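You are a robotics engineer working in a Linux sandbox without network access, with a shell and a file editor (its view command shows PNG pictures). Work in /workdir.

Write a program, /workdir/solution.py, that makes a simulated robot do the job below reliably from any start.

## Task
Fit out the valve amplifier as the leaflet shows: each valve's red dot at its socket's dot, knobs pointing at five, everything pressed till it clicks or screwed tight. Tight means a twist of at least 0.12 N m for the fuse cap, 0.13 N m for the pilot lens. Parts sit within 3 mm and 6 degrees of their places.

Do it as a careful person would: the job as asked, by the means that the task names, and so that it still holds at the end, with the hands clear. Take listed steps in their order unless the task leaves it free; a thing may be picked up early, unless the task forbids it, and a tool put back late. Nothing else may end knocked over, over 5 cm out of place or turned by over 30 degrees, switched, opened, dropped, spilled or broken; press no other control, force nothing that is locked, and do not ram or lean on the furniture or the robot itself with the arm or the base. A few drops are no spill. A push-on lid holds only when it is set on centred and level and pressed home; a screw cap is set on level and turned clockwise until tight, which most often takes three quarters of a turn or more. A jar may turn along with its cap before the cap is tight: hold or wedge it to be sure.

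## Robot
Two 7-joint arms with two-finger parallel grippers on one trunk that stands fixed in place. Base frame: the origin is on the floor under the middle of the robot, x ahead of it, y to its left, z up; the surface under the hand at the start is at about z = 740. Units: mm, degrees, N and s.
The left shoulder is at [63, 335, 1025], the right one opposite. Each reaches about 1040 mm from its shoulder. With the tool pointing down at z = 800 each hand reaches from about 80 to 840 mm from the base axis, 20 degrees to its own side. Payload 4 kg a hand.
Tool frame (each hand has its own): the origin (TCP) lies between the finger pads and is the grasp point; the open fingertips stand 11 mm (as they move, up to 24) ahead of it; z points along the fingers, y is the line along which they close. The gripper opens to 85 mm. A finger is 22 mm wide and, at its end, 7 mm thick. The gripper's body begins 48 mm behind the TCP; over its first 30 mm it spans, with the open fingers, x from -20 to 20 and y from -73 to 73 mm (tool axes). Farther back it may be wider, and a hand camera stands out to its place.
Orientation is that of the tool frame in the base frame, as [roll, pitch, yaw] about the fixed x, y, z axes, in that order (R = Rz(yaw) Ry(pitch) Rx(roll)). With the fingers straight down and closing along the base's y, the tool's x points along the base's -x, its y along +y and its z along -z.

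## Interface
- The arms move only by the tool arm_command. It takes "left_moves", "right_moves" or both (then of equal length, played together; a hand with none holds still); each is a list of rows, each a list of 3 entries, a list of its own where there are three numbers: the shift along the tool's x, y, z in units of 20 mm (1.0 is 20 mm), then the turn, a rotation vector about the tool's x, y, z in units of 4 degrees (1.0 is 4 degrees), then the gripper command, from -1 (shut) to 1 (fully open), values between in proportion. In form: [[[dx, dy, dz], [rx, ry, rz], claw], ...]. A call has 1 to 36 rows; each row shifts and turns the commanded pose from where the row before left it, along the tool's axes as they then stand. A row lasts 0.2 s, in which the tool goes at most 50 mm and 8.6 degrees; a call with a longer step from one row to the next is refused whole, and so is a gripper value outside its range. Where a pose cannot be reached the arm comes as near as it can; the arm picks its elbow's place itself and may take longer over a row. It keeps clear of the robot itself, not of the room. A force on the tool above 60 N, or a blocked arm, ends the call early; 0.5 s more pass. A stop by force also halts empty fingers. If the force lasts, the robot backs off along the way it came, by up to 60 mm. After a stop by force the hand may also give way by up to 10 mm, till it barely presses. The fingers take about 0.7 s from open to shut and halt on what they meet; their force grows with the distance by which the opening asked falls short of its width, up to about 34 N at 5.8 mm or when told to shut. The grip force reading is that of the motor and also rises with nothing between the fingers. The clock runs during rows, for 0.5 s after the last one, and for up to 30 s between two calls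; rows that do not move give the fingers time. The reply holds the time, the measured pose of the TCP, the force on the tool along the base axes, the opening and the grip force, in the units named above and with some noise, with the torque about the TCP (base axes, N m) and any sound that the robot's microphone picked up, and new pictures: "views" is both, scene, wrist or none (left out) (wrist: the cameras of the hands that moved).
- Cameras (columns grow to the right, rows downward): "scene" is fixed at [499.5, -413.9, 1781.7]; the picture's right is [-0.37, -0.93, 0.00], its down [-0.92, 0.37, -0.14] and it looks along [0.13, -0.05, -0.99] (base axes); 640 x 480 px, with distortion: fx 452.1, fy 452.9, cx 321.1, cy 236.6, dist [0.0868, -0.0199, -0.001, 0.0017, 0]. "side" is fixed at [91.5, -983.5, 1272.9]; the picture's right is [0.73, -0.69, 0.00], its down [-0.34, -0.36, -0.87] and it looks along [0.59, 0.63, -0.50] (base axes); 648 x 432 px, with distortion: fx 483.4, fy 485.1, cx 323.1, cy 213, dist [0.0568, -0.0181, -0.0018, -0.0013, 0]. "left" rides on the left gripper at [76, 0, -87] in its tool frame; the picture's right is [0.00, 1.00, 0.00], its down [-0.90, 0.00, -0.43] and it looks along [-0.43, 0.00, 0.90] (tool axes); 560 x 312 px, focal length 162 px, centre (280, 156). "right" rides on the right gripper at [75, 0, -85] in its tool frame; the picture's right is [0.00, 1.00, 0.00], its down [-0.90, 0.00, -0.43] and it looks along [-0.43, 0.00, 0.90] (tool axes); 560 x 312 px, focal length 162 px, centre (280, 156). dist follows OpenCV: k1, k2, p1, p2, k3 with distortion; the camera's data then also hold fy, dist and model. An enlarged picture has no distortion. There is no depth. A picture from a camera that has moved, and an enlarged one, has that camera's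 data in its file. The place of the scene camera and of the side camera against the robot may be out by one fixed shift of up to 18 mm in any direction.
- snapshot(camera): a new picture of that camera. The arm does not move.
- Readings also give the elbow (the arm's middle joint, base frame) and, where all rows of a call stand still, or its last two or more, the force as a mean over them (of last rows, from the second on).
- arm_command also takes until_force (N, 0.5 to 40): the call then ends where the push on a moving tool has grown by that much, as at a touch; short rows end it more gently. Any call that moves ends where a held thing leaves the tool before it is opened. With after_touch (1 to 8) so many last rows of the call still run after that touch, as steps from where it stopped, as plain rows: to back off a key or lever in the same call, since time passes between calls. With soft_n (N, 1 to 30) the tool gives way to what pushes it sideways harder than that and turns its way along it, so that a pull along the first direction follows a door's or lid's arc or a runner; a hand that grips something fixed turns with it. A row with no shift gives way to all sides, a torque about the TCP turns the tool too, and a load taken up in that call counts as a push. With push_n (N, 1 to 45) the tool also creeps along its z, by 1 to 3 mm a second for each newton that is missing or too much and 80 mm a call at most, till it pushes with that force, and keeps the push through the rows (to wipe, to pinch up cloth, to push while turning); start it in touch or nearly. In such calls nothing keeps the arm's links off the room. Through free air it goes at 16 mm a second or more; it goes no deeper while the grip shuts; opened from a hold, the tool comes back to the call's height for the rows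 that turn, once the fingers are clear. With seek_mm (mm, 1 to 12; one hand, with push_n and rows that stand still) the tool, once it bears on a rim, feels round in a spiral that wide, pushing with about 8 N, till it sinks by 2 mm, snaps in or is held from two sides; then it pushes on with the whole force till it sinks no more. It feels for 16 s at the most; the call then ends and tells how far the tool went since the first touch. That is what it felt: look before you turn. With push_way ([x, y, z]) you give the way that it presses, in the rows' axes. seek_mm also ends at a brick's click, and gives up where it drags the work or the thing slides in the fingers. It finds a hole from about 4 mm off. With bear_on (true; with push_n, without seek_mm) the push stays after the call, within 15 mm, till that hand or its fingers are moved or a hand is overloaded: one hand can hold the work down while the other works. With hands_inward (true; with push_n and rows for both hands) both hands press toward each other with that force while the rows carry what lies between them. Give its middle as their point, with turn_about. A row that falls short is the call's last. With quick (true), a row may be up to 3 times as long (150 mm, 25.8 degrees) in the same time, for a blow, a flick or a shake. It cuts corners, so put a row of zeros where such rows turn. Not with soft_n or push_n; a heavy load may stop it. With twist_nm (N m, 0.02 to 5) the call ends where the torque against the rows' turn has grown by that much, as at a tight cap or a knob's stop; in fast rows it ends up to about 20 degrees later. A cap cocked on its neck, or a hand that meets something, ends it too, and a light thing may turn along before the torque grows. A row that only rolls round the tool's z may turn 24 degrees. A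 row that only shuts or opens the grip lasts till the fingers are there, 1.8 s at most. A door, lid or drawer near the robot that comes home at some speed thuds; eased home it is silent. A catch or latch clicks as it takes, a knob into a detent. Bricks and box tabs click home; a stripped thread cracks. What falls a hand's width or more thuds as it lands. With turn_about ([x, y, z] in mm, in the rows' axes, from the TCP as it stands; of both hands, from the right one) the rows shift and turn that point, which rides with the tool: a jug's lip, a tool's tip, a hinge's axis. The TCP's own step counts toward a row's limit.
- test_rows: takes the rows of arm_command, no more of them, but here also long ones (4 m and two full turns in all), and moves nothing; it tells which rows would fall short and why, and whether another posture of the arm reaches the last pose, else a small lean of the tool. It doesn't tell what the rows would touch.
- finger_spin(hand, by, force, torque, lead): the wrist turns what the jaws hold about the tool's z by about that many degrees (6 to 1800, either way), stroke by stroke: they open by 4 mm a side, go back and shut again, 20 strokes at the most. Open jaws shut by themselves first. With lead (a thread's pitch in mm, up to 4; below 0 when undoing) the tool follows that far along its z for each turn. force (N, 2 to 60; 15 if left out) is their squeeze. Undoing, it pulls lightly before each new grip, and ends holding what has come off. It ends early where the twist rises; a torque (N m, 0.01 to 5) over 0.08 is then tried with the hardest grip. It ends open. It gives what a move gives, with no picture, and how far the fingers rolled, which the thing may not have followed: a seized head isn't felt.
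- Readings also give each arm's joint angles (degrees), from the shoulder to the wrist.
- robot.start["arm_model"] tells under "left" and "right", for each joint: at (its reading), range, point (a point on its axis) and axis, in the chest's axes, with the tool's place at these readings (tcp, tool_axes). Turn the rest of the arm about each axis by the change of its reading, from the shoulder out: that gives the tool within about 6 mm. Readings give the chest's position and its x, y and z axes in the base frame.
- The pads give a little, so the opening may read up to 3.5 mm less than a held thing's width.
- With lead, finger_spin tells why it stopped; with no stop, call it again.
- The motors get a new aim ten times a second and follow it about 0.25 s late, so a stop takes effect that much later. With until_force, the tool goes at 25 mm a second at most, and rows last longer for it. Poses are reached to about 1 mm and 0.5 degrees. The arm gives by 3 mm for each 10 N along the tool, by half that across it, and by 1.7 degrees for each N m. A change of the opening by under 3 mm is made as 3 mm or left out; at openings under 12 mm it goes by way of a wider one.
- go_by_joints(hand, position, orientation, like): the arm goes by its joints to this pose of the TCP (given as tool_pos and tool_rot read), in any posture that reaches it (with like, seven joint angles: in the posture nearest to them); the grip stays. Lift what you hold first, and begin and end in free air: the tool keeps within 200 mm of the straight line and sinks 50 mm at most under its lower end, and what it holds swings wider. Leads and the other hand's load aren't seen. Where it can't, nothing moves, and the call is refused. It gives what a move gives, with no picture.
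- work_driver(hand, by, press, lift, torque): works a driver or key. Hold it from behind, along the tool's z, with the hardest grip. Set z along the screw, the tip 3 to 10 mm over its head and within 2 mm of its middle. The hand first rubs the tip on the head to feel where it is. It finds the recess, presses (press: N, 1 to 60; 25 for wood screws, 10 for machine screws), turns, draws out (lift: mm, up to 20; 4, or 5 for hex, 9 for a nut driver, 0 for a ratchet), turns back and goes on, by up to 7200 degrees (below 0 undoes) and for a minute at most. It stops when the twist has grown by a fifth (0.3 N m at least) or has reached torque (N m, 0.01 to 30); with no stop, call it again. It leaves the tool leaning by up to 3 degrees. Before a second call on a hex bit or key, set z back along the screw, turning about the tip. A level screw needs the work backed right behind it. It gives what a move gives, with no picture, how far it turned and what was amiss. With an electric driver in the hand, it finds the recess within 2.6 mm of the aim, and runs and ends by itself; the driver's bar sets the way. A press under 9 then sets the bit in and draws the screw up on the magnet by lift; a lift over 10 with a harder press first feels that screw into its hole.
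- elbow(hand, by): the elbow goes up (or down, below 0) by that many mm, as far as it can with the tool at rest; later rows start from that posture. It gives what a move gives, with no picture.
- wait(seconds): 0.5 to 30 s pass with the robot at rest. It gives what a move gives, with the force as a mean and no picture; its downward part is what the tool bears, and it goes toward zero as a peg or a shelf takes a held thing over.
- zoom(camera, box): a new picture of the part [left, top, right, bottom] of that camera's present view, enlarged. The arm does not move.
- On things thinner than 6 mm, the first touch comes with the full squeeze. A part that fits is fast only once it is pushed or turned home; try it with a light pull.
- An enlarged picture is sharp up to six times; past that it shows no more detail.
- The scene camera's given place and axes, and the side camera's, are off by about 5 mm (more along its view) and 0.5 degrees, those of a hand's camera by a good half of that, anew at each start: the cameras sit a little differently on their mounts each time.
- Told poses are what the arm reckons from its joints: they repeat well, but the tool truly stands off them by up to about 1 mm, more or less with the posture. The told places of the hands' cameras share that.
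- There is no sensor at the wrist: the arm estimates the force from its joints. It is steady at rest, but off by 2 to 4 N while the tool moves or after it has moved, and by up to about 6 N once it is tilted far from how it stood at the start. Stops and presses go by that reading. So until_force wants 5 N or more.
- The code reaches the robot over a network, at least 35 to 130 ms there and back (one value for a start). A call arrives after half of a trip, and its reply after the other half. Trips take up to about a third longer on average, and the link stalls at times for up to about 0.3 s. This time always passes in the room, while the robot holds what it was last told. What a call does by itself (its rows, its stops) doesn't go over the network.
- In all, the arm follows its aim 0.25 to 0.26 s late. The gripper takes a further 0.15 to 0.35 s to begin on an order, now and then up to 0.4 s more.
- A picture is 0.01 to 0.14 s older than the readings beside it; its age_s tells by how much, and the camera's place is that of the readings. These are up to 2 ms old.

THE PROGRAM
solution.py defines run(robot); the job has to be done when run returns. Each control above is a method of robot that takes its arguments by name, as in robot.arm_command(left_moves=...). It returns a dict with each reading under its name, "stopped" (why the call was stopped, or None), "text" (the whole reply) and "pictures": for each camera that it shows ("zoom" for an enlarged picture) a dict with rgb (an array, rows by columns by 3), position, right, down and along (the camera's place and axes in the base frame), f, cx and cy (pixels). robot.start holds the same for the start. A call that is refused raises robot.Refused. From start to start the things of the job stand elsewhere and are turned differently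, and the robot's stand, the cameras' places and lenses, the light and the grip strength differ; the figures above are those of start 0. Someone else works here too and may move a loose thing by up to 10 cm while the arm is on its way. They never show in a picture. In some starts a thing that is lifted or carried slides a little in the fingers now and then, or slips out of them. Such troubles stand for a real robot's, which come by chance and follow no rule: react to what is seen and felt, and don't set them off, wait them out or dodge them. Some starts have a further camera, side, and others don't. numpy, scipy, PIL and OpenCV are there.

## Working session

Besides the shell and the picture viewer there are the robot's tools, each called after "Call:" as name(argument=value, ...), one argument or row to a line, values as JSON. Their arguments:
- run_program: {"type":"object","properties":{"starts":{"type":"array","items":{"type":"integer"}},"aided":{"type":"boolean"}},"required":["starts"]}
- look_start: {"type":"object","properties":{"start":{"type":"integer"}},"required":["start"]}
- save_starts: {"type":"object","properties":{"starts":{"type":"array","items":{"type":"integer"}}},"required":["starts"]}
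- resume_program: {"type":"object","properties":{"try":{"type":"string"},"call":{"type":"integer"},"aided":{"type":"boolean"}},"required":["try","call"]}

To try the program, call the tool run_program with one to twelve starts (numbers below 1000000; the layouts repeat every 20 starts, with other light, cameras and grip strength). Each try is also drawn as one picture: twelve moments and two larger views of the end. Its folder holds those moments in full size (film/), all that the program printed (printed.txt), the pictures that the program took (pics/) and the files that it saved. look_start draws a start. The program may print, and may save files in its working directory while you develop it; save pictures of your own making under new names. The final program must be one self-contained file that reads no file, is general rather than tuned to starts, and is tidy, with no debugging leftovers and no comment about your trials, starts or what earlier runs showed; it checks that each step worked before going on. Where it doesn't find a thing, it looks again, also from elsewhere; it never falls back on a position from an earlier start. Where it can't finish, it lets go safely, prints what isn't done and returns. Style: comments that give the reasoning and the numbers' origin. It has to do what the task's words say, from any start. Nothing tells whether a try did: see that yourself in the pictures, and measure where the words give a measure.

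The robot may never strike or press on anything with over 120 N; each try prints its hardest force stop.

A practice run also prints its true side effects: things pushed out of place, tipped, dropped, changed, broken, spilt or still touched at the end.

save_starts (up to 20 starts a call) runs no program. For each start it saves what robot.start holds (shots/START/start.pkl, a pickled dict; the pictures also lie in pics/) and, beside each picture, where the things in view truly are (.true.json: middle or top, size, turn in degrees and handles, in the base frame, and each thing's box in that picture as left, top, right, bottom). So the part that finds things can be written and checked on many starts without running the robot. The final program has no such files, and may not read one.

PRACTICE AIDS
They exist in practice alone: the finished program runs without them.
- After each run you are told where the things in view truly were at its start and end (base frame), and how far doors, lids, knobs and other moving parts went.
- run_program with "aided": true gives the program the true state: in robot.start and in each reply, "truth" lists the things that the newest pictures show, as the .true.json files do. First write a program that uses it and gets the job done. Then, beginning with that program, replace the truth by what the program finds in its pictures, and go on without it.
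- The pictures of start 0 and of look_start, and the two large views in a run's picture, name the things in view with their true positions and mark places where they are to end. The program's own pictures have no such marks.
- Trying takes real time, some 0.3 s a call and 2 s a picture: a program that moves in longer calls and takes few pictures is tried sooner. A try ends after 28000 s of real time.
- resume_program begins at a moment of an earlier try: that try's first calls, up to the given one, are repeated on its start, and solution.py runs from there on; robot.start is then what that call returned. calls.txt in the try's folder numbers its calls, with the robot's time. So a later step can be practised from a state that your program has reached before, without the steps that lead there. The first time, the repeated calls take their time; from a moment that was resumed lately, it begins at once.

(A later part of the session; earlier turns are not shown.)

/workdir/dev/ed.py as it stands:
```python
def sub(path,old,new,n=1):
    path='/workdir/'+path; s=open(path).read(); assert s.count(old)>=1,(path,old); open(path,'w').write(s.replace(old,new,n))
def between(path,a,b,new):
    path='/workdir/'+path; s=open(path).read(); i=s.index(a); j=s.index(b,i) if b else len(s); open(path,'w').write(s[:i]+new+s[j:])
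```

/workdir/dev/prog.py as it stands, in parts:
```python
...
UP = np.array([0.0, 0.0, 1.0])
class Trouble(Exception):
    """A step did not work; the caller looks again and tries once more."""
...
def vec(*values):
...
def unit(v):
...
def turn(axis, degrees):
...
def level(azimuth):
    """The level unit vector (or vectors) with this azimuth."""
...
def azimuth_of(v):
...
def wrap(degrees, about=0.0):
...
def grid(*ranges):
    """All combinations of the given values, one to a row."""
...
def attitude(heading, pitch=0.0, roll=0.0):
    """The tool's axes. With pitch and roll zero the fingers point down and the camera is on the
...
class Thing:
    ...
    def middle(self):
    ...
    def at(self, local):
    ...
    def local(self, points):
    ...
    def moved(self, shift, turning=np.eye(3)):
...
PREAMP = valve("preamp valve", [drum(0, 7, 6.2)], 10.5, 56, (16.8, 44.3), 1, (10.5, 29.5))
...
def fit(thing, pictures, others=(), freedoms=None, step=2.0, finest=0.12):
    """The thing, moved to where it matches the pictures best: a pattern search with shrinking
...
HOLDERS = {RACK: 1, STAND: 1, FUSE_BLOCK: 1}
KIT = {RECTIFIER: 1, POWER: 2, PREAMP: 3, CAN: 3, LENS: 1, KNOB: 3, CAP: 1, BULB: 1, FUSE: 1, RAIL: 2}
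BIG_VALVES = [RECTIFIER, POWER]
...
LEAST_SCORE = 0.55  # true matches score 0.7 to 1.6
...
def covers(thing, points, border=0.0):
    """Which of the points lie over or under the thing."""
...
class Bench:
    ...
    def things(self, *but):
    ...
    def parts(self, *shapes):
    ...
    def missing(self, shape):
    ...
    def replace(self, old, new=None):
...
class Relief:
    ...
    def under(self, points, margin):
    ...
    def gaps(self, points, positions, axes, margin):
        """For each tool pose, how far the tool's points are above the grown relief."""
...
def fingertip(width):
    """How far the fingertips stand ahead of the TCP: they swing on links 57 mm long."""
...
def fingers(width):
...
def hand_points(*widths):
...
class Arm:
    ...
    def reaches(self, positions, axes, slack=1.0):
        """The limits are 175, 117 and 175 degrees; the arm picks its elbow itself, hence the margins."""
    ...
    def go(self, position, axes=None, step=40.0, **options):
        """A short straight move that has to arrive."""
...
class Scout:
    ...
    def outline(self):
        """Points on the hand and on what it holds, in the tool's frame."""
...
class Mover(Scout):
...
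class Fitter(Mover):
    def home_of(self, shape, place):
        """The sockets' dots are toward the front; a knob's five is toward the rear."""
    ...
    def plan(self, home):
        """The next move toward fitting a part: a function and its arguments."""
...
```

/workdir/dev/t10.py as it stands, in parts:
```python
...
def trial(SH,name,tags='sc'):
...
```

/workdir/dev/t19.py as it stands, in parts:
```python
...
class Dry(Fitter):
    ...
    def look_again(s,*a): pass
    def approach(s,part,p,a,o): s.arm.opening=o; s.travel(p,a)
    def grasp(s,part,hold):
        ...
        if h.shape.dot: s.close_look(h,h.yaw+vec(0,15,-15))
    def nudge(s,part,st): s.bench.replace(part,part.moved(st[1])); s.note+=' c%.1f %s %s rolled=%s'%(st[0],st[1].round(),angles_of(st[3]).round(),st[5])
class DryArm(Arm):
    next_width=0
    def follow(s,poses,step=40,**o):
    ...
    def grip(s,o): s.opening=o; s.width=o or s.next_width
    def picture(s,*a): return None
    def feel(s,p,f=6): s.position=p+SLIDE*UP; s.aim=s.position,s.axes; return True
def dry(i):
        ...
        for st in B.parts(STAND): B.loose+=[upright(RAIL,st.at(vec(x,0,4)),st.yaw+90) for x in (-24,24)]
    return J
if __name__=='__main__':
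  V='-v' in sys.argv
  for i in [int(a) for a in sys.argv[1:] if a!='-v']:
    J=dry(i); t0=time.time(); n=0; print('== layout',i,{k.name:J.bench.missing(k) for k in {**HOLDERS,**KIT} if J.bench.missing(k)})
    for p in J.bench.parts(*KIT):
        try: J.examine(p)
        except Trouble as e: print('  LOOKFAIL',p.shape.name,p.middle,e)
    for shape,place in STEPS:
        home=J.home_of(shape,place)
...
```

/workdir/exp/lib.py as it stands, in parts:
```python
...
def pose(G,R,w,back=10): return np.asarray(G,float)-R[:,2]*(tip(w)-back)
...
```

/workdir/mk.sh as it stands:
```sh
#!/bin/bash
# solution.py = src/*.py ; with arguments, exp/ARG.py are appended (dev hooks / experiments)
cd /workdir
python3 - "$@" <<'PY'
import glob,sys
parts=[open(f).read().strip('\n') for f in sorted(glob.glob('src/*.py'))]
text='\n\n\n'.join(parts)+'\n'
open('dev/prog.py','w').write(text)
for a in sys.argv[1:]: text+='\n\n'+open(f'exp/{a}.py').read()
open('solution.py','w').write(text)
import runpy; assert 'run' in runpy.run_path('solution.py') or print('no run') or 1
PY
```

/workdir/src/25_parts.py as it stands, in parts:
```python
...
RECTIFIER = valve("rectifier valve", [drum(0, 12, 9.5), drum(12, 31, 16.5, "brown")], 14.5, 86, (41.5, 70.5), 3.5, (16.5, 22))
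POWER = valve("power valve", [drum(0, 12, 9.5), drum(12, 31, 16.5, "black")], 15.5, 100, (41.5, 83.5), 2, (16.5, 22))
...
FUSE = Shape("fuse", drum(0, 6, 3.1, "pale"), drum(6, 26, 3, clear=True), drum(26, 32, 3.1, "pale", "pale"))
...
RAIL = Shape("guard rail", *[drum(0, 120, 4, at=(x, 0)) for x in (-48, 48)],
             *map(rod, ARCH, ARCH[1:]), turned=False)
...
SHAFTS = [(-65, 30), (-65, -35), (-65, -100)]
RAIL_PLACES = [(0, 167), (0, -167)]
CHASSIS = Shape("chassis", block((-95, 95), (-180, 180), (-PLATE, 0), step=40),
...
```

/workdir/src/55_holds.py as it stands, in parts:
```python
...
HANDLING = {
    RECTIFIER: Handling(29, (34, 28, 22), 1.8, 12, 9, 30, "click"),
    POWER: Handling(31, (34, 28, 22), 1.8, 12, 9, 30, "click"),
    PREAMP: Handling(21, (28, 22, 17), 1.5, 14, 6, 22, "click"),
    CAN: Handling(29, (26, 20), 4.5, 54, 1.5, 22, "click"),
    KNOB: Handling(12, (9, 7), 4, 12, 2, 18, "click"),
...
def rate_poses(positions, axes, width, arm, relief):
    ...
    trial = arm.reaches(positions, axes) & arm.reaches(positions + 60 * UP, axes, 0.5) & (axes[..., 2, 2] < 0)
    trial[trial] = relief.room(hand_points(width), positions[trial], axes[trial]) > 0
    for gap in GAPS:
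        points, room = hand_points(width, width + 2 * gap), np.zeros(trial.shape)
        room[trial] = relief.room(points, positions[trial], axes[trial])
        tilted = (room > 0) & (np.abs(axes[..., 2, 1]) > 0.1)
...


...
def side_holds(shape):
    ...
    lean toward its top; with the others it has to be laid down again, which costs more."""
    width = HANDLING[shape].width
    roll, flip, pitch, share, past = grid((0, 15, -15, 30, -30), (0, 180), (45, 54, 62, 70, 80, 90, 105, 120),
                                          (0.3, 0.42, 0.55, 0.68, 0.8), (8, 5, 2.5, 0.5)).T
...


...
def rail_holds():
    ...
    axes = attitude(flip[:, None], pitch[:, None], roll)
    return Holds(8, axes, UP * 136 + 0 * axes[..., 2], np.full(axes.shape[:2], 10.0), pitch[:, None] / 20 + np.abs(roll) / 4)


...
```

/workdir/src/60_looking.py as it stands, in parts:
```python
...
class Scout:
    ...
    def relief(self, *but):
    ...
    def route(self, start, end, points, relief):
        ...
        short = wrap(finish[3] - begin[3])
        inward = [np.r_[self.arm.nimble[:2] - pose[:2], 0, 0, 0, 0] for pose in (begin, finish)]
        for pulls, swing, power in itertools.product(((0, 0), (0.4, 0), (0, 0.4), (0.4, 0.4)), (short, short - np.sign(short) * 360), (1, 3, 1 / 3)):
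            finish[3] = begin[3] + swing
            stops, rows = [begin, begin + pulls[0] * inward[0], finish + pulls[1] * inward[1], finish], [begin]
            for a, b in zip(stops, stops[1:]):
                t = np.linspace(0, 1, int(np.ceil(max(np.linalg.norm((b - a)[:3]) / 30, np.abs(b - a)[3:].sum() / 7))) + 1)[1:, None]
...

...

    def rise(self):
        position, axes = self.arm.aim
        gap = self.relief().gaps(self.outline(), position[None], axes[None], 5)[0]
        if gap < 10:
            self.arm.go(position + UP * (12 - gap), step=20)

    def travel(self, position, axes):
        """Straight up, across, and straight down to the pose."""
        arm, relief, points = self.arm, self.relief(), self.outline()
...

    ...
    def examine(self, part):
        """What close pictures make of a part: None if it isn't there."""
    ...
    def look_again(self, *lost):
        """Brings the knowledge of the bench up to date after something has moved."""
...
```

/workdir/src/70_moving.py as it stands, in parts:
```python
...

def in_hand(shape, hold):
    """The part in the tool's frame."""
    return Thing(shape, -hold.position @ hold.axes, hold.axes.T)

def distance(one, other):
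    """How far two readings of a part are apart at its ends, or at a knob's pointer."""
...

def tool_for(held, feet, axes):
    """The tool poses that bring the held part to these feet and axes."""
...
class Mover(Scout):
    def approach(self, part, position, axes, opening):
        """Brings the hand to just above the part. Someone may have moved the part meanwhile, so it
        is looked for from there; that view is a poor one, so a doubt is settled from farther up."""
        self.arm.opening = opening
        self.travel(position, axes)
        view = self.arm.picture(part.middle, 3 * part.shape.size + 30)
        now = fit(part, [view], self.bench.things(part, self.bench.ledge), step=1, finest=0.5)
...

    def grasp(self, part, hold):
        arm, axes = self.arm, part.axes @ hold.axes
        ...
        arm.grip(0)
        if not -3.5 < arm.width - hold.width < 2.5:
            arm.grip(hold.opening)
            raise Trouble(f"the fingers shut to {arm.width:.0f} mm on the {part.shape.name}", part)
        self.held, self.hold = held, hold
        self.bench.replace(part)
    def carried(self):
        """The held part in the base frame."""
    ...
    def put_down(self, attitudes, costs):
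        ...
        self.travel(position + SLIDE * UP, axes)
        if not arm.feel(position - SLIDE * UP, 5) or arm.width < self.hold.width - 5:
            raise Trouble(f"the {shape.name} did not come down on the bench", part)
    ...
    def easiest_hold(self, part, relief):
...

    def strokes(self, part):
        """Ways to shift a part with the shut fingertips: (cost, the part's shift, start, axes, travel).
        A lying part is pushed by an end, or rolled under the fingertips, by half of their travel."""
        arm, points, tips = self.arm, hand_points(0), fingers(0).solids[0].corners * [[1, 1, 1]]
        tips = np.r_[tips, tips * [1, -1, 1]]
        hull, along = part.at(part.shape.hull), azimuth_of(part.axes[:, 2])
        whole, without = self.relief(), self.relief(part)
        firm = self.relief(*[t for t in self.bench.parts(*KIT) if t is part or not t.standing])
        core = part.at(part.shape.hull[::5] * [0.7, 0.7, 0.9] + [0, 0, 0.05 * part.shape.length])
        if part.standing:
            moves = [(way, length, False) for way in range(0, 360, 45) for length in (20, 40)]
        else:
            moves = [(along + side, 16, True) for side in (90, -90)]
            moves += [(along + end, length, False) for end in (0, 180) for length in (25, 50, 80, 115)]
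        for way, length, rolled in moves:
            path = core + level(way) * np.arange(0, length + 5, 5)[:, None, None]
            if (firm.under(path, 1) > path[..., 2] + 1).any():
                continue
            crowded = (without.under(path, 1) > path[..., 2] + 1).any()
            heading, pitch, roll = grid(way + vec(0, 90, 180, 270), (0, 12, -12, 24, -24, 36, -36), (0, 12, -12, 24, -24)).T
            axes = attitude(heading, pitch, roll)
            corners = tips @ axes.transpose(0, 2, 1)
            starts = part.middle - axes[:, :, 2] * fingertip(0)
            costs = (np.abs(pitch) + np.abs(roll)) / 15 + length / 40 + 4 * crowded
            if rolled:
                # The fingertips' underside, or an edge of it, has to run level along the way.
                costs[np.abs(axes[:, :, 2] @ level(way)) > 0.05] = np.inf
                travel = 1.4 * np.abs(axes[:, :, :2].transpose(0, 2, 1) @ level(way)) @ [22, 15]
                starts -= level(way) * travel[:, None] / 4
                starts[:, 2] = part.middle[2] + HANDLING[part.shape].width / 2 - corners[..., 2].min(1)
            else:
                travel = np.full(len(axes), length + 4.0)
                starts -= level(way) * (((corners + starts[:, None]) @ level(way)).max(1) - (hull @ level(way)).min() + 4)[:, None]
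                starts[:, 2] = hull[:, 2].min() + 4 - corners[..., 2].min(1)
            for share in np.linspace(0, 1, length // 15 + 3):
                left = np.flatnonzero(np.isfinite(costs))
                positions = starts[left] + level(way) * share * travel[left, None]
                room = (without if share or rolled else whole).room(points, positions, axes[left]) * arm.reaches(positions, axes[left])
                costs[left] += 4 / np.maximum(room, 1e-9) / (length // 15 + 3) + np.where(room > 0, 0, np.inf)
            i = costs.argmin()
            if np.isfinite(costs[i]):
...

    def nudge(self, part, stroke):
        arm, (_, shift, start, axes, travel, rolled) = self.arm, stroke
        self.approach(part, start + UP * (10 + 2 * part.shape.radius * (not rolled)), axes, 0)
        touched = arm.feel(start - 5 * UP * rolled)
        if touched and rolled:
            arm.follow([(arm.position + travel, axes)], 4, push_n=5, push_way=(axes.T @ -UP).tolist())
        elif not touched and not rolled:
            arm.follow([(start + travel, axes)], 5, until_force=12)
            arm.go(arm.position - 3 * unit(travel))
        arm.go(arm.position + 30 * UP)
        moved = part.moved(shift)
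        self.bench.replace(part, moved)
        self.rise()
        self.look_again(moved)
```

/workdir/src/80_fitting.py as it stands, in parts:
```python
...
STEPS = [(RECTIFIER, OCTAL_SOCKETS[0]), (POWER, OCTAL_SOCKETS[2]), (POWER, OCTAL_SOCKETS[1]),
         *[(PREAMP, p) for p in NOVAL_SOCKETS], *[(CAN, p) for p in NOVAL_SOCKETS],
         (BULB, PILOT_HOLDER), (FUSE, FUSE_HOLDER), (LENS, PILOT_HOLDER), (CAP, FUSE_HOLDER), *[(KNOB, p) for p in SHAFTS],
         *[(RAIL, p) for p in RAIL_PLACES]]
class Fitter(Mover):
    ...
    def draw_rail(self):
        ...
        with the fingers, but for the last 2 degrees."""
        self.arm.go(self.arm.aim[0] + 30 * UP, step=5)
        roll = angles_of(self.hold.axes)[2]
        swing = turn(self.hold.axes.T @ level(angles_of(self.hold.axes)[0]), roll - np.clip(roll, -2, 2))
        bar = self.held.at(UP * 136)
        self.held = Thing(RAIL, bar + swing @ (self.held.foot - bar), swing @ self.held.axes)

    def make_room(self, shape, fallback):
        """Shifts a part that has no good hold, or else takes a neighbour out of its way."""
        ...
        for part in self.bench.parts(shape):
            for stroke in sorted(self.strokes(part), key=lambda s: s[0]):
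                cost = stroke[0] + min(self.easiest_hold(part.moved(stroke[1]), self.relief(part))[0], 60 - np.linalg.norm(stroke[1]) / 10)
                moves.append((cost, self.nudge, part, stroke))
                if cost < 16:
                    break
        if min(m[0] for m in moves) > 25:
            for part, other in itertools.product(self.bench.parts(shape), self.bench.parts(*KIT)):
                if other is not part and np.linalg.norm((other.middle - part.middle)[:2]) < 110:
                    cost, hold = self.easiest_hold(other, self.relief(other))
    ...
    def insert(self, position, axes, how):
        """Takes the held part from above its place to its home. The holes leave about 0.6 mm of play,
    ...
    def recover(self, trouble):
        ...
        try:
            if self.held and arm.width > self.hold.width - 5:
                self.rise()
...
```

```bash
cd /workdir/dev && python3 - <<'E'
from ed import *
sub('src/60_looking.py','''        inward = [np.r_[self.arm.nimble[:2] - pose[:2], 0, 0, 0, 0] for pose in (begin, finish)]
        for pulls, swing, power in itertools.product(((0, 0), (0.4, 0), (0, 0.4), (0.4, 0.4)), (short, short - np.sign(short) * 360), (1, 3, 1 / 3)):
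''','''        inward = [np.r_[unit(self.arm.shoulder[:2] - pose[:2]), 0, 0, 0, 0] for pose in (begin, finish)]
        for pulls, swing, power in itertools.product(sorted(grid(*[(0, 120, 240)] * 2), key=sum), (short, short - np.sign(short) * 360), (1, 3, 1 / 3)):
''')
sub('src/25_parts.py','RAIL_PLACES = [(0, 167), (0, -167)]','RAIL_PLACES = [(0, -167), (0, 167)]  # the far one first, or the near one would be in its way')

# holds: width of side holds
sub('src/55_holds.py','''    width = HANDLING[shape].width
    roll,''','''    width = round(2 * shape.radius, 1)
    roll,''')
sub('src/70_moving.py','''        if not -3.5 < arm.width - hold.width < 2.5:
            arm.grip(hold.opening)
            raise Trouble(f"the fingers shut to {arm.width:.0f} mm on the {part.shape.name}", part)
''','''        if not grips(arm.width, hold):
            arm.grip(hold.opening)
            raise Trouble(f"the fingers did not shut to the width of the {part.shape.name}", part)
''')
sub('src/70_moving.py','''def tool_for(''','''def grips(width, hold):
    """Whether the opening is that of the hold. The pads give, and a valve's glass is thinner than its base."""
    return 0.8 * hold.width - 1.5 < width < hold.width + 2.5


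def tool_for(''')
sub('src/70_moving.py','or arm.width < self.hold.width - 5:','or not grips(arm.width, self.hold):')
sub('src/80_fitting.py','if self.held and arm.width > self.hold.width - 5:','if self.held and grips(arm.width, self.hold):')
sub('src/55_holds.py','np.full(axes.shape[:2], 10.0)','np.full(axes.shape[:2], 15.0)')

between('src/70_moving.py','    def strokes(','    def nudge','''    def strokes(self, part):
        """Ways to shift a part with the shut fingertips. A lying part is pushed by an end, along itself
        or along a wall that it will line up with, or is rolled under them, by half of their travel."""
        bench, along = self.bench, azimuth_of(part.axes[:, 2])
        if part.standing:
            moves = [(way, length, False) for way in range(0, 360, 45) for length in (20, 40)]
        else:
            ways = [along, along + 180] + [wall.yaw + a for wall in [bench.chassis, *bench.parts(*HOLDERS)] for a in range(0, 360, 90)
                                           if covers(wall, part.middle[None], 40)[0] and 3 < abs(wrap(2 * (wall.yaw + a - along))) / 2 < 30]
            moves = [(along + side, 16, True) for side in (90, -90)] + list(itertools.product(ways, (30, 55, 85, 120), [False]))
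        whole, without = self.relief(), self.relief(part)
        firm = self.relief(*[t for t in bench.parts(*KIT) if t is part or not t.standing])
        for way, length, rolled in moves:
            skew = 0 if rolled or part.standing else wrap(2 * (way - along)) / 2
            lined_up = part.moved(0, turn(UP, skew))
            core = lined_up.at(part.shape.hull[::5] * [0.5, 0.5, 0.9] + [0, 0, 0.05 * part.shape.length])
            path = core + level(way) * np.arange(10, length + 5, 5)[:, None, None]
            if not (firm.under(path, 1) > path[..., 2] + 1).any():
                crowded = (without.under(path, 1) > path[..., 2] + 1).any()
                cost, start, axes, travel = self.best_stroke(part, way, length, rolled, without if rolled else whole, firm)
                if np.isfinite(cost):
                    after = lined_up.moved(travel / 2 if rolled else level(way) * length)
                    yield Stroke(cost + length / 60 + 4 * crowded, after, start, axes, travel, rolled)

    def best_stroke(self, part, way, length, rolled, first, later):
        """The cost, start, axes and travel of the hand, between the reliefs at the start and later on."""
        heading, pitch, roll, aside = grid(way + vec(0, 90, 180, 270), (0, 12, -12, 24, -24, 36, -36), (0, 12, -12, 24, -24),
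                                           [0] if rolled or part.standing else (0, 4, -4)).T
        axes, hull, forward = attitude(heading, pitch, roll), part.at(part.shape.hull), level(way)
        corners = np.concatenate([finger.corners for finger in fingers(0).solids[::6]]) @ axes.transpose(0, 2, 1)
        costs = (np.abs(pitch) + np.abs(roll)) / 15 + np.abs(aside) / 4
        if rolled:
            costs[np.abs(axes[:, :, 2] @ forward) > 0.05] = np.inf  # their underside, or an edge of it, has to run level
            travel = 1.4 * np.abs(axes[:, :, :2].transpose(0, 2, 1) @ forward) @ [22, 15]
            starts = part.middle - axes[:, :, 2] * fingertip(0) - forward * travel[:, None] / 4
            starts[:, 2] = part.middle[2] + HANDLING[part.shape].width / 2 - corners[..., 2].min(1)
        else:
            travel = np.full(len(axes), length + 4.0)
            starts = min(part.foot, part.top, key=lambda end: end @ forward) - axes[:, :, 2] * fingertip(0) + np.outer(aside, level(way + 90))
            starts -= forward * (((corners + starts[:, None]) @ forward).max(1) - (hull @ forward).min() + 4)[:, None]
            starts[:, 2] = hull[:, 2].min() + 4 - corners[..., 2].min(1)
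        shares = np.linspace(0, 1, length // 15 + 3)
        for share in shares:
            left = np.flatnonzero(np.isfinite(costs))
            positions = starts[left] + forward * share * travel[left, None]
            room = (later if share else first).room(hand_points(0), positions, axes[left])
            room *= self.arm.reaches(positions, axes[left]) & self.arm.reaches(positions + 50 * UP, axes[left], 0.5)
            costs[left] += np.where(room > 0, 4 / np.maximum(room, 1) / len(shares), np.inf)
        i = costs.argmin()
        return costs[i], starts[i], axes[i], forward * travel[i]

''')
between('src/70_moving.py','    def nudge(',None,'''    def nudge(self, part, stroke):
        arm, (_, after, start, axes, travel, rolled) = self.arm, stroke
        self.approach(part, start + UP * (10 + 2 * part.shape.radius * (not rolled)), axes, 0)
        touched = arm.feel(start - 5 * UP * rolled)
        if touched and rolled:
            arm.follow([(arm.position + travel, axes)], 4, push_n=5, push_way=(axes.T @ -UP).tolist())
        elif not touched and not rolled:
            arm.follow([(start + travel, axes)], 5, until_force=12)
            arm.go(arm.position - 3 * unit(travel))
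        arm.go(arm.position + 30 * UP)
        self.bench.replace(part, after)
        self.rise()
        self.look_again(after)
''')
sub('src/70_moving.py','''

def in_hand''','''
# A move of the shut fingertips that shifts a part, and the part as it should then lie.
Stroke = collections.namedtuple("Stroke", "cost after start axes travel rolled")


def in_hand''')
between('src/80_fitting.py','            for stroke in sorted(','                moves.append((cost, self.nudge','''            for stroke in sorted(self.strokes(part), key=lambda s: s.cost):
                cost = stroke.cost + min(self.easiest_hold(stroke.after, self.relief(part))[0], 60 - np.linalg.norm(stroke.travel) / 10)
''')
sub('src/80_fitting.py','self.bench.parts(*KIT)):\n                if other is not part and','self.bench.parts(*KIT)):\n                if other is not part and other.shape not in (RAIL, FUSE) and')
sub('dev/t19.py',"s.bench.replace(part,part.moved(st[1])); s.note+=' c%.1f %s %s rolled=%s'%(st[0],st[1].round(),","s.travel(st.start+31*UP,st.axes); s.bench.replace(part,st.after); s.note+=' c%.1f %s %s rolled=%s'%(st[0],st[4].round(),")
sub('dev/t19.py',"    for p in J.bench.parts(*KIT):\n        try: J.examine","    for p in [] if Q else J.bench.parts(*KIT):\n        try: J.examine")
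sub('dev/t19.py',"  V='-v' in sys.argv","  V='-v' in sys.argv; Q='-q' in sys.argv")
sub('dev/t19.py',"if a!='-v']","if a[0]!='-']")
sub('dev/t19.py',"for shape,place in STEPS:","for shape,place in STEPS[:6]+STEPS[-2:] if Q else STEPS:")
sub('dev/t19.py',"    return J\n","""    if B.missing(RECTIFIER)<0:
        r=[t for t in B.parts(RECTIFIER) if t.standing][0]; r.shape=POWER
    return J
""")
E
cd .. && ./mk.sh dev job && cd dev && export OMP_NUM_THREADS=1; python3 t19.py -q 4 8 9 11 > /tmp/o1 2>&1 & cd /workdir/dev; OMP_NUM_THREADS=1 python3 t19.py -q 12 13 16 15 > /tmp/o2 2>&1; wait; cat /tmp/o1 /tmp/o2
```

```text
== layout 4 {}
   nudge preamp valve [ 626. -296.] L  c1.4 [34.  0.  0.] [0. 0. 0.] rolled=False
   install preamp valve [ 445. -570.] S  A[23.  0. -0.] o41
  FAIL preamp valve the fingers can't get at the preamp valve [array([ 746., -219.,  751.])]
  FAIL guard rail the arm has no way there []
   moves 12 10s
== layout 8 {}
   nudge preamp valve [ 644. -287.] L  c2.2 [-34.  -0.   0.] [-90.  12.  -0.] rolled=False
   install preamp valve [ 445. -570.] S  A[-22.   8.  -0.] o41
   moves 16 8s
== layout 9 {}
  FAIL rectifier valve the arm has no way there [array([ 688., -116.,  756.])]
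   nudge preamp valve [ 653. -292.] L  c8.3 [124.   0.   0.] [90.  0.  0.] rolled=False
   nudge preamp valve [ 718. -291.] L  c8.5 [89.  1.  0.] [ 91.   0. -12.] rolled=False
   nudge preamp valve [ 773. -292.] L  c7.6 [34.  0.  0.] [ 90.   0. -12.] rolled=False
  FAIL preamp valve the fingers can't get at the preamp valve [array([ 803., -290.,  750.]), array([ 803., -292.,  750.])]
  FAIL preamp valve the fingers can't get at the preamp valve [array([ 803., -290.,  750.]), array([ 803., -292.,  750.])]
   moves 10 10s
== layout 11 {}
   nudge preamp valve [ 494. -159.] L  c1.4 [ 7. 33.  0.] [79.  0. -0.] rolled=False
   install preamp valve [ 495. -544.] S  A[23.  8.  0.] o41
   moves 13 7s
== layout 12 {}
   nudge preamp valve [ 679. -249.] L  c6.3 [ 9. 33.  0.] [ 74. -12.  -0.] rolled=False
   install preamp valve [ 445. -545.] S  A[-67.   8.  -0.] o28
   moves 13 8s
== layout 13 {}
   nudge rectifier valve [ 687. -109.] L  c1.1 [21. -1. -0.] [88.  0.  0.] rolled=True
   nudge rectifier valve [ 698. -109.] L  c1.1 [31. -1. -0.] [-2.  0.  0.] rolled=True
   install rectifier valve [ 446. -620.] S  A[113. -16.  -0.] o49
   nudge preamp valve [ 749. -242.] L  c4.8 [ -0. -34.   0.] [180. -12.  24.] rolled=False
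  FAIL preamp valve the fingers can't get at the preamp valve [array([ 749., -272.,  754.])]
  FAIL guard rail the arm has no way there []
   moves 13 9s
== layout 16 {}
   nudge preamp valve [ 704. -284.] L  c2.2 [-34.   0.   0.] [ 90. -12.   0.] rolled=False
   install preamp valve [ 445. -569.] S  A[22.  8.  0.] o41
   moves 15 8s
== layout 15 {}
  FAIL guard rail the arm has no way there []
   moves 11 7s
```

```bash
cd /workdir/dev && sed -i 's/for i,steps in .*/for i,steps in ((15,STEPS[-2:]),(4,STEPS[-2:]),(9,STEPS[:1]*2)):/' /tmp/d.py && cat >> /tmp/d.py <<'E'
J=dry(4); J.bench.loose=[t for t in J.bench.loose if t.shape not in BIG_VALVES]; p=[t for t in J.bench.parts(PREAMP) if t.middle[0]>740][0]
print(p.middle,azimuth_of(p.axes[:,2]),[(t.shape.name,t.foot,round(t.yaw,1)) for t in J.bench.parts(*HOLDERS,RAIL)])
ob=Mover.best_stroke
def bs(s,*a): r=ob(s,*a); print(a[1:4],r[0]); return r
Mover.best_stroke=bs
list(J.strokes(p))
cv2.imwrite('/workdir/v/a.png',cv2.resize(np.uint8(np.clip(J.relief().grown[1][300:750,650:1100][::-1,::-1].astype(int)*4,0,255)),None,fx=1.5,fy=1.5))
E
OMP_NUM_THREADS=1 python3 /tmp/d.py 2>&1 | head -50
```

```text
== 15 [array([ 796.  , -222.63,  814.69]), array([ 843.97, -221.04,  814.69])]
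held guard rail from [ 841.1  -222.81  919.71] [ 91.9  10.  -18. ] [20.15 -9.81 71.27 90.98] to [ 738.07 -322.51  969.17] [ 0. 10. -2.] [62.64  2.35 74.   -1.93]
[False, True]
40 [ 8.78 -9.45 79.53 89.54] [46.83  2.28 80.95 -1.64]
80 [-4.58 -9.3  92.57 87.39] [29.1   2.26 89.04 -1.32]
120 [-19.82  -9.33  95.37  86.93] [ 9.6   2.29 99.87 -0.89]
the arm has no way there
== 4 [array([ 804.9 , -215.98,  813.65]), array([ 852.86, -217.93,  813.65])]
held guard rail from [ 849.87 -219.48  918.67] [ 87.68  10.   -18.  ] [15.16 -8.05 72.35 85.44] to [ 738.03 -322.19  968.13] [ 0.04 10.   -2.  ] [63.27  2.35 73.77 -1.93]
[False, True]
40 [ 3.93 -7.75 81.93 84.07] [47.51  2.29 80.69 -1.65]
80 [-9.27 -7.67 91.64 82.76] [29.84  2.26 88.72 -1.33]
120 [-24.36  -7.69  94.44  82.38] [10.39  2.29 99.37 -0.91]
the arm has no way there
== 9 [array([ 787.28, -199.45,  813.07]), array([ 835.2 , -196.59,  813.07])]
held None from [ 456.4 -624.  1057.3] [-180.    0.   -0.] [ 134.98   -0.     83.07 -143.44] to [ 695.29 -120.16  804.41] [150.49  13.5    0.  ] [ 11.25  -9.28  94.56 136.53]
[True, False]
40 [ 111.33   -0.     90.18 -143.44] [  5.73  -9.42 100.94 135.47]
80 [  86.09   -0.     97.73 -143.44] [ -1.93  -9.99 112.13 133.48]
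120 [  59.42   -0.    106.06 -143.44] [-11.65 -10.22 115.08 132.9 ]
the arm has no way there
[ 746.14 -219.39  750.51] -90.00000000018005 [('valve rack', array([ 644.63, -214.34,  739.65]), np.float64(0.0)), ('rail stand', array([ 828.88, -216.96,  739.65]), np.float64(-2.3)), ('guard rail', array([ 804.9 , -215.98,  743.65]), np.float64(87.7)), ('guard rail', array([ 852.86, -217.93,  743.65]), np.float64(87.7)), ('fuse block', array([ 689.  , -744.3 ,  739.65]), np.float64(69.2))]
(np.float64(-1.800515292416094e-10), 16, True) inf
(np.float64(-90.00000000018005), 30, False) inf
(np.float64(-90.00000000018005), 55, False) inf
(np.float64(89.99999999981995), 30, False) inf
(np.float64(89.99999999981995), 55, False) inf
(np.float64(89.99999999981995), 85, False) inf
(np.float64(89.99999999981995), 120, False) inf
```

View /workdir/v/a.png

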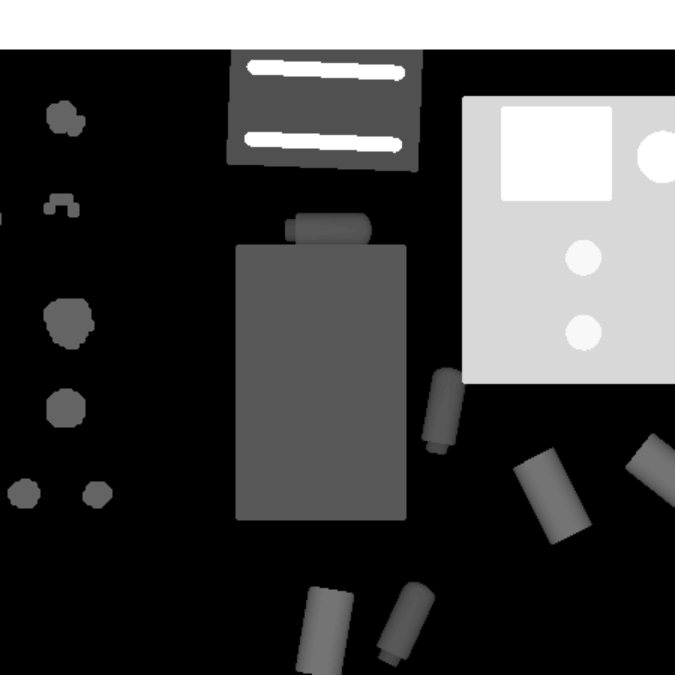

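```bash
cd /workdir/dev && python3 - <<'E'
from ed import *
sub('src/70_moving.py','''        heading, pitch, roll, aside = grid(way + vec(0, 90, 180, 270), (0, 12, -12, 24, -24, 36, -36), (0, 12, -12, 24, -24),
                                           [0] if rolled or part.standing else (0, 4, -4)).T
        axes, hull, forward = attitude(heading, pitch, roll),''','''        skews, asides = ([0], [0]) if rolled or part.standing else ((0, 25, -25), (0, 4, -4, 8, -8))
        heading, skew, pitch, roll, aside = grid(range(0, 360, 90), skews, (0, 12, -12, 24, -24), (0, 12, -12, 24, -24), asides).T
        axes, hull, forward = attitude(way + heading + skew, pitch, roll),''')
sub('src/70_moving.py','costs = (np.abs(pitch) + np.abs(roll)) / 15 + np.abs(aside) / 4','costs = (np.abs(pitch) + np.abs(roll) + np.abs(skew)) / 15 + np.abs(aside) / 4')
sub('src/70_moving.py','''                crowded = (without.under(path, 1) > path[..., 2] + 1).any()
                cost,''','''                crowded = (without.under(path, 1) > path[..., 2] + 1).any()
                if crowded and level(way) @ bench.chassis.axes[:, 0] > -0.5:
                    continue  # other parts may only be pushed along toward the open front of the bench
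                cost,''')
between('src/80_fitting.py','                cost = stroke.cost + min','                if cost < 16','''                cost = stroke.cost + min(self.easiest_hold(stroke.after, self.relief(part))[0], 40 + 30 * self.hemmed_in(stroke.after))
                moves.append((cost, self.nudge, part, stroke))
''')
sub('src/80_fitting.py','''    def make_room(''','''    def hemmed_in(self, part):
        """The share of the bench round the part that is taken up by holders and chassis, or by the rails' side."""
        around = part.middle + np.insert(grid(*[np.arange(-60, 61, 10)] * 2), 2, 0, 1)
        taken = self.relief(*self.bench.parts(*KIT)).under(around, 1) > self.bench.level + 5
        return np.mean(taken | (self.bench.chassis.local(around)[:, 0] > 0))

    def make_room(''')
sub('src/80_fitting.py','''        self.arm.go(self.arm.aim[0] + 30 * UP, step=5)
''','''        self.arm.go(self.arm.aim[0] + 30 * UP, step=5)
        foot = self.carried().foot
''')
sub('src/80_fitting.py','''swing @ self.held.axes)
''','''swing @ self.held.axes)
        self.arm.go(self.arm.aim[0] + 1.3 * (foot - self.carried().foot) * [1, 1, 0], step=10)  # away from the ledge behind
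''')
sub('src/55_holds.py','''    trial[trial] = relief.room(hand_points(width), positions[trial], axes[trial]) > 0
''','''    trial[trial] = relief.room(hand_points(width), positions[trial], axes[trial]) > 0
    rise = 30 - relief.gaps(hand_points(width + 20), positions[trial], axes[trial], 10)  # on the way there
    trial[trial] = arm.reaches(positions[trial] + np.outer(rise, UP), axes[trial], 0)
''')
sub('dev/t19.py',"s.bench.replace(part,st.after);","s.bench.replace(part,st.after); shove(s.bench,part,st);")
sub('dev/t19.py',"class DryArm","""def shove(B,part,st):
    d=st.after.middle-part.middle; L=np.linalg.norm(d); u=d/L
    for o in B.parts(*KIT):
        v=o.middle-part.middle
        if o is not st.after and not o.standing and np.linalg.norm(v-u*(v@u))<18 and 0<v@u<L+56: B.replace(o,o.moved(u*(L+56-v@u)))
class DryArm""")
E
cd .. && ./mk.sh dev job && cd dev && export OMP_NUM_THREADS=1; python3 t19.py -q 4 8 9 11 7 > /tmp/o1 2>&1 & cd /workdir/dev; OMP_NUM_THREADS=1 python3 t19.py -q 12 13 16 15 1 > /tmp/o2 2>&1; wait; cat /tmp/o1 /tmp/o2
```

```text
== layout 4 {}
   nudge preamp valve [ 746. -219.] L  c7.6 [  0. 124.   0.] [180. -12.  24.] rolled=False
   nudge preamp valve [ 626. -296.] L  c1.4 [34.  0.  0.] [0. 0. 0.] rolled=False
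   install preamp valve [ 445. -570.] S  A[-22.   8.  -0.] o41
   moves 16 25s
== layout 8 {}
   nudge preamp valve [ 644. -287.] L  c2.2 [-34.  -0.   0.] [-90.  12.  -0.] rolled=False
   install preamp valve [ 445. -570.] S  A[-22.   8.  -0.] o41
   moves 16 16s
== layout 9 {}
  FAIL rectifier valve the arm has no way there [array([ 688., -116.,  756.])]
   nudge preamp valve [ 718. -291.] L  c9.3 [-124.   -2.   -0.] [ 91.   0. -12.] rolled=False
   moves 13 14s
== layout 11 {}
   nudge preamp valve [ 494. -159.] L  c1.4 [ 7. 33.  0.] [79.  0. -0.] rolled=False
   install preamp valve [ 495. -544.] S  A[-22.   8.  -0.] o41
   moves 13 13s
== layout 7 {}
  FAIL preamp valve the fingers can't get at the preamp valve [array([ 719., -300.,  752.])]
   moves 10 7s
== layout 12 {}
   nudge preamp valve [ 679. -249.] L  c6.1 [ 9. 33.  0.] [ 74. -12. -12.] rolled=False
   install preamp valve [ 445. -545.] S  A[-22.   8.  -0.] o41
   moves 13 12s
== layout 13 {}
   nudge rectifier valve [ 687. -109.] L  c1.1 [21. -1. -0.] [88.  0.  0.] rolled=True
   nudge rectifier valve [ 698. -109.] L  c1.1 [31. -1. -0.] [-2.  0.  0.] rolled=True
   install rectifier valve [ 446. -620.] S  A[-67.  16.  -0.] o49
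   nudge preamp valve [ 749. -242.] L  c4.8 [ -0. -34.   0.] [180. -12.  24.] rolled=False
  FAIL preamp valve the fingers can't get at the preamp valve [array([ 749., -272.,  754.])]
   moves 14 14s
== layout 16 {}
   nudge preamp valve [ 704. -284.] L  c2.2 [-34.   0.   0.] [ 90. -12.   0.] rolled=False
   install preamp valve [ 445. -569.] S  A[22.  8.  0.] o41
   moves 15 14s
== layout 15 {}
   moves 12 10s
== layout 1 {'power valve': 1}
  FAIL power valve no power valve is to be seen []
   nudge preamp valve [ 709. -248.] L  c5.0 [25. 85.  0.] [163. -12.  12.] rolled=False
   install preamp valve [ 445. -545.] S  A[-22.   8.  -0.] o41
   moves 12 11s
```

```bash
cd /workdir/dev && cat > /tmp/d.py <<'E'
import sys; sys.path.insert(0,'/workdir/dev')
from t19 import *
J=dry(9); home=J.home_of(*STEPS[0]); move,part,hold=J.plan(home); print(move.__name__,part.middle,hold)
a=part.axes@hold.axes; p=part.at(hold.position); J.arm.opening=hold.opening; J.arm.width=85
for m in (5,10): print(m,J.relief().gaps(J.outline(),p[None],a[None],m),J.relief().gaps(hand_points(53),p[None],a[None],m),J.relief(part).gaps(hand_points(53),p[None],a[None],m))
for d in (0,30,60,90,120): q=p+d*unit(J.arm.shoulder-p)*[1,1,0]; print(d,J.relief().gaps(J.outline(),q[None],a[None],10))
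print([(t.shape.name,t.middle) for t in J.bench.parts(*BIG_VALVES)])
E
OMP_NUM_THREADS=1 python3 /tmp/d.py 2>&1 | head -50
```

```text
restage [ 688.4  -116.26  755.55] Hold(position=array([-15.34,   0.  ,  49.9 ]), axes=array([[-0.17,  0.  ,  0.98],
       [ 0.  ,  1.  , -0.  ],
       [-0.98, -0.  , -0.17]]), width=np.float64(33.0), opening=np.float64(53.0))
5 [-40.25] [-16.41] [-16.41]
10 [-45.12] [-24.08] [-24.08]
0 [-45.12]
30 [-89.94]
60 [-94.27]
90 [-56.39]
120 [-13.27]
[('rectifier valve', array([ 688.4 , -116.26,  755.55])), ('power valve', array([ 645.57, -189.25,  796.96])), ('power valve', array([ 432.88, -230.39,  755.93]))]
```

```bash
cd /workdir/dev && python3 - <<'E'
from ed import *
between('src/60_looking.py','        inward = [np.r_','            for a, b in zip','''        pulls = sorted(grid((0, 120, 240), (0, 120, 240), (0, 35, -35)), key=lambda p: np.abs(p).sum())
        for (first, last, veer), swing, power in itertools.product(pulls, (short, short - np.sign(short) * 360), (1, 3, 1 / 3)):
            finish[3] = begin[3] + swing
            inner = [pose + np.r_[pull * level(azimuth_of(self.arm.shoulder - pose[:3]) + veer), 0, 0, 0] for pose, pull in ((begin, first), (finish, last))]
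            stops, rows = [begin, *inner, finish], [begin]
''')
between('src/60_looking.py','    def rise(','    def travel','''    def rise(self):
        """Lifts the hand till its load is clear, or till its empty fingers are free to open and shut."""
        (position, axes), points = self.arm.aim, self.outline() if self.held else hand_points(0, 28, 56, 85)
        gap = self.relief().gaps(points, position[None], axes[None], 3)[0]
        if gap < 4:
            self.arm.go(position + UP * (6 - gap), step=20)

''')
between('src/70_moving.py','        self.arm.opening = opening\n        self.travel(position, axes)\n        view','    def grasp','''        for _ in range(2):
            self.rise()
            self.arm.grip(opening)
            self.travel(position, axes)
            if checked:
                return
            view = self.arm.picture(part.middle, 3 * part.shape.size + 30)
            now = fit(part, [view], self.bench.things(part, self.bench.ledge), step=1, finest=0.5)
            if now.score > LEAST_SCORE and distance(now, part) < 3:
                return
            now, checked = self.examine(part), True
            if not now or distance(now, part) > 2:
                raise Trouble(f"the {part.shape.name} is no longer where it was", part)

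''')
sub('src/70_moving.py','''        for _ in range(2):
            self.rise()''','''        checked = part not in self.bench.loose
        while True:
            self.rise()''')
E
cd .. && ./mk.sh dev job && cd dev && sed -i 's/def approach(s,part,p,a,o): s.arm.opening=o;/def approach(s,part,p,a,o): s.rise(); s.arm.grip(o);/' t19.py && export OMP_NUM_THREADS=1; python3 t19.py -q 9 15 4; cat t5.py; sed -n '142,156p' ../runs/038_start165/log.txt | cut -c1-200
```

```text
== layout 9 {}
   nudge preamp valve [ 718. -291.] L  c9.3 [-124.   -2.   -0.] [ 91.   0. -12.] rolled=False
   moves 16 12s
== layout 15 {}
   moves 12 8s
== layout 4 {}
   nudge preamp valve [ 746. -219.] L  c7.6 [  0. 124.   0.] [180. -12.  24.] rolled=False
   nudge preamp valve [ 626. -296.] L  c1.4 [34.  0.  0.] [0. 0. 0.] rolled=False
   install preamp valve [ 445. -570.] S  A[-22.   8.  -0.] o41
   moves 16 19s
from kit import *
for i in map(int,sys.argv[1:]):
    P,ch=sweep_of(i); T=load(i)[1]; S=P[:12]; B=Bench(ch); t0=time.time()
    B.search(S); Q=setup(i)[0][17:]; ch_=[]
    for t in B.parts(*KIT):   # stand-in for the close looks
        pics=sorted([p for p in P if p.shows(np.array([t.foot,t.top])).all()],key=lambda p:angle_between(p.eye-t.middle,UP))[:3]
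        cl=[q for q in Q if q.holds(t.middle,60) and np.linalg.norm(q.eye-t.middle)<260 and i!=4]
        n=B.recognise(t,cl[:1]+pics[:2] if t.standing else cl[:1] or pics[:2]); B.replace(t,n)
        if n.shape is not t.shape: ch_.append(t.shape.name)
    B.search(S); B.map_clutter(S); t1=time.time()
    print(i,'%.1f'%(t1-t0),[round(float(x.score),2) for x in B.loose if x.shape in HOLDERS],[o for o in compare(B,T) if 'lens' not in o[:16]],ch_,flush=True)
    pickle.dump(([(x.shape.name,x.foot,x.axes,x.score) for x in B.loose],B.clutter,ch.foot,ch.yaw),open(f'/workdir/dev/bench{i}.pkl','wb'))
 291 298 > put_down arr arr
 297 302       arm_co {'until_force': 5} [ 529.9 -534.1  778.8] F [ 0.5 -0.5  2.9] w 28.5 ['stopped in row 16 (right hand): the force on the tool changed by as much as was asked; the commanded pose no
 297 303 > examine shield can [ 520.3 -544.5  768. ] yaw-135.0 s0.00 [T  [-0.3 -0.5 -0. ] y44.0 t0]
 300 306 < examine shield can [ 520.  -544.3  768. ] yaw-135.0 s1.30 [T  [-0.  -0.7 -0. ] y44.0 t0]
 304 306 > install shield can [ 520.  -544.3  768. ] yaw-135.0 s1.30 [T  [-0.  -0.7 -0. ] y44.0 t0] ([ 0.   0.  53.9], A[105.   0.   0.], 29, 49.00) shield can [ 734.1 -469.   826. ] yaw0.1 s0.00
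 304 306 > grasp shield can [ 520.  -544.3  768. ] yaw-135.0 s1.30 [T  [-0.  -0.7 -0. ] y44.0 t0] ([ 0.   0.  53.9], A[105.   0.   0.], 29, 49.00)
 304 306 > approach shield can [ 520.  -544.3  768. ] yaw-135.0 s1.30 [T  [-0.  -0.7 -0. ] y44.0 t0] [ 520.  -544.3  825.4] A[-30.   0.  -0.] 49.00
 306 309 > examine shield can [ 520.  -544.3  768. ] yaw-135.0 s1.30
 307 311 ! approach the shield can is no longer where it was
 307 311 ! grasp the shield can is no longer where it was
 307 311 ! install the shield can is no longer where it was
 307 311 > recover the shield can is no longer where it was
 307 311 > look_again shield can [ 520.  -544.3  768. ] yaw-135.0 s1.30
 328 339 > examine shield can [ 605.3 -550.8  768. ] yaw0.0 s1.52 [T  [ 0.7 -0.2 -0. ] y45.0 t0]
 330 342 < examine shield can [ 605.9 -550.5  768. ] yaw0.0 s1.58 [T  [ 0.1 -0.5 -0. ] y45.0 t0]
```

```bash
cd /workdir && grep -h "seek_mm" runs/03*/log.txt | cut -c10-260 | head -30; grep -c . runs/038_start165/log.txt; grep -h "< inspect" runs/038_start165/log.txt | cut -c10-150
```

```text
      arm_co {'push_n': 22, 'seek_mm': 4} [ 731.6 -468.2  861.9] F [-3.3 -3.5  9.5] w 27.6 ['the right tool went since the first touch: [-1.6, 1.2, -0.8]']
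      arm_co {'push_n': 22, 'seek_mm': 4} [ 735.  -472.2  860.5] F [-1.5  2.7  9.2] w 28.3 ['the right tool went since the first touch: [1.2, -2.1, -2.6]']
      arm_co {'push_n': 22, 'seek_mm': 4} [ 736.3 -471.   846.3] F [-0.3  0.2  4.5] w 27.6 ['the right tool went since the first touch: [2.2, -1.6, -15.8]', 'heard: snap', 'stopped in row 10 (right hand): it sank and bears again, or is held from two s
      arm_co {'push_n': 18, 'seek_mm': 4} [ 676.1 -459.8  835.3] F [0.7 0.9 5.1] w 12.0 ['the right tool went since the first touch: [1.8, 0.0, -12.1]', 'heard: snap', 'stopped in row 10 (right hand): it sank and bears again, or is held from two sides
      arm_co {'push_n': 8, 'seek_mm': 2} [ 732.  -470.6  853. ] F [-1.4  1.5  3.1] w 27.6 ['the right tool went since the first touch: [-2.7, -1.1, -9.5]', 'stopped in row 10 (right hand): it sank and bears again, or is held from two sides; the comman
      arm_co {'push_n': 8, 'seek_mm': 2} [ 733.6 -469.1  852.8] F [-1.8  0.2  2. ] w 27.6 ['the right tool went since the first touch: [0.1, -0.3, -10.1]', 'stopped in row 10 (right hand): it sank and bears again, or is held from two sides; the comman
      arm_co {'push_n': 8, 'seek_mm': 2} [ 733.9 -468.8  852.6] F [-2.2 -0.6  3.4] w 27.6 ['the right tool went since the first touch: [0.8, 2.1, -9.7]', 'stopped in row 10 (right hand): it sank and bears again, or is held from two sides; the commande
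      arm_co {'push_n': 8, 'seek_mm': 4} [ 735.4 -327.9  924.8] F [0.1 0.2 2.2] w 8.1 ['the right tool went since the first touch: [-1.2, -5.6, -20.2]', 'stopped in row 10 (right hand): it sank and bears again, or is held from two sides; the commanded
      arm_co {'push_n': 8, 'seek_mm': 2} [ 735.1 -469.6  853.2] F [-0.6 -0.4  1.6] w 28.5 ['the right tool went since the first touch: [1.0, -0.9, -9.7]', 'stopped in row 10 (right hand): it sank and bears again, or is held from two sides; the command
      arm_co {'push_n': 8, 'seek_mm': 2} [ 732.8 -573.6  852.7] F [ 1.4 -0.9 -0.4] w 27.5 ['the right tool went since the first touch: [-0.8, 0.8, -10.1]', 'stopped in row 10 (right hand): it sank and bears again, or is held from two sides; the comman
      arm_co {'push_n': 18, 'seek_mm': 2} [ 675.1 -523.9  837.2] F [ 1.2 -0.5  7.4] w 12.0 ['the right tool went since the first touch: [-0.6, 0.2, 0.0]']
      arm_co {'push_n': 8, 'seek_mm': 2} [ 675.4 -588.   837.2] F [-2.1 -0.9  3.1] w 12.0 ['the right tool went since the first touch: [-1.1, 1.2, -10.7]', 'stopped in row 10 (right hand): it sank and bears again, or is held from two sides; the comman
484
< inspect rectifier valve [ 795.2 -441.6  838.2] yaw179.6 s0.00 [T  [-0.2 -1.4 -0.2] y-91.0 t0]
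< inspect power valve [ 795.7 -543.3  845.2] yaw-177.6 s0.00 [T  [-0.7 -1.7 -0.2] y-88.0 t0]
< inspect power valve [ 795.  -492.8  845.2] yaw179.8 s0.00 [T  [-0.  -1.2 -0.2] y-91.0 t0]
< inspect preamp valve [ 733.5 -469.   822.9] yaw179.8 s0.00 [T  [ 1.5 -1.   0.1] y-90.0 t1]
< inspect preamp valve [ 732.5 -520.8  822.9] yaw179.5 s0.00 [T  [ 1.5 -1.2  0.1] y-90.0 t0]
< inspect preamp valve [ 734.8 -521.2  823. ] yaw-177.6 s0.00 [T  [ 1.2 -0.8  0. ] y-90.0 t3]
< inspect preamp valve [ 733.3 -572.9  822.9] yaw-179.8 s0.00 [T  [ 0.7 -1.1  0.1] y-90.0 t0]
< inspect shield can [ 734.2 -469.1  826. ] yaw0.1 s0.00 [T  [-0.2 -0.9 -0. ] y45.0 t0]
< inspect shield can [ 734.1 -521.1  826. ] yaw0.1 s0.00 [T  [-0.1 -0.9 -0. ] y45.0 t0]
< inspect shield can [ 734.3 -573.   826. ] yaw0.1 s0.00 [T  [-0.3 -1.  -0. ] y-45.0 t0]
< inspect pilot bulb [ 678.4 -389.2  806. ] yaw0.1 s0.00 [T  [ 0.6 -0.8 -0. ] y120.0 t0]
< inspect fuse [ 727.9 -388.9  798. ] yaw0.1 s0.00 [T  [ 0.1 -0.1 -0. ] y-100.0 t0]
< inspect pilot lens [ 678.2 -389.2  811. ] yaw0.1 s0.00
< inspect fuse cap [ 728.  -389.4  807. ] yaw0.1 s0.00
< inspect knob [ 675.1 -459.4  808.1] yaw0.5 s0.00 [T  [ 1.9 -0.6 -0.1] y-90.0 t0]
< inspect knob [ 675.1 -524.2  808.1] yaw1.2 s0.00 [T  [ 1.9 -0.8 -0.1] y-89.0 t0]
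< inspect knob [ 675.2 -589.2  808.1] yaw-1.3 s0.00 [T  [ 1.8 -0.8 -0.1] y-91.0 t0]
< inspect guard rail [ 740.1 -322.4  844. ] yaw0.2 s0.00 [T  [ 0.9 -0.6 -0. ] y-90.0 t0]
```

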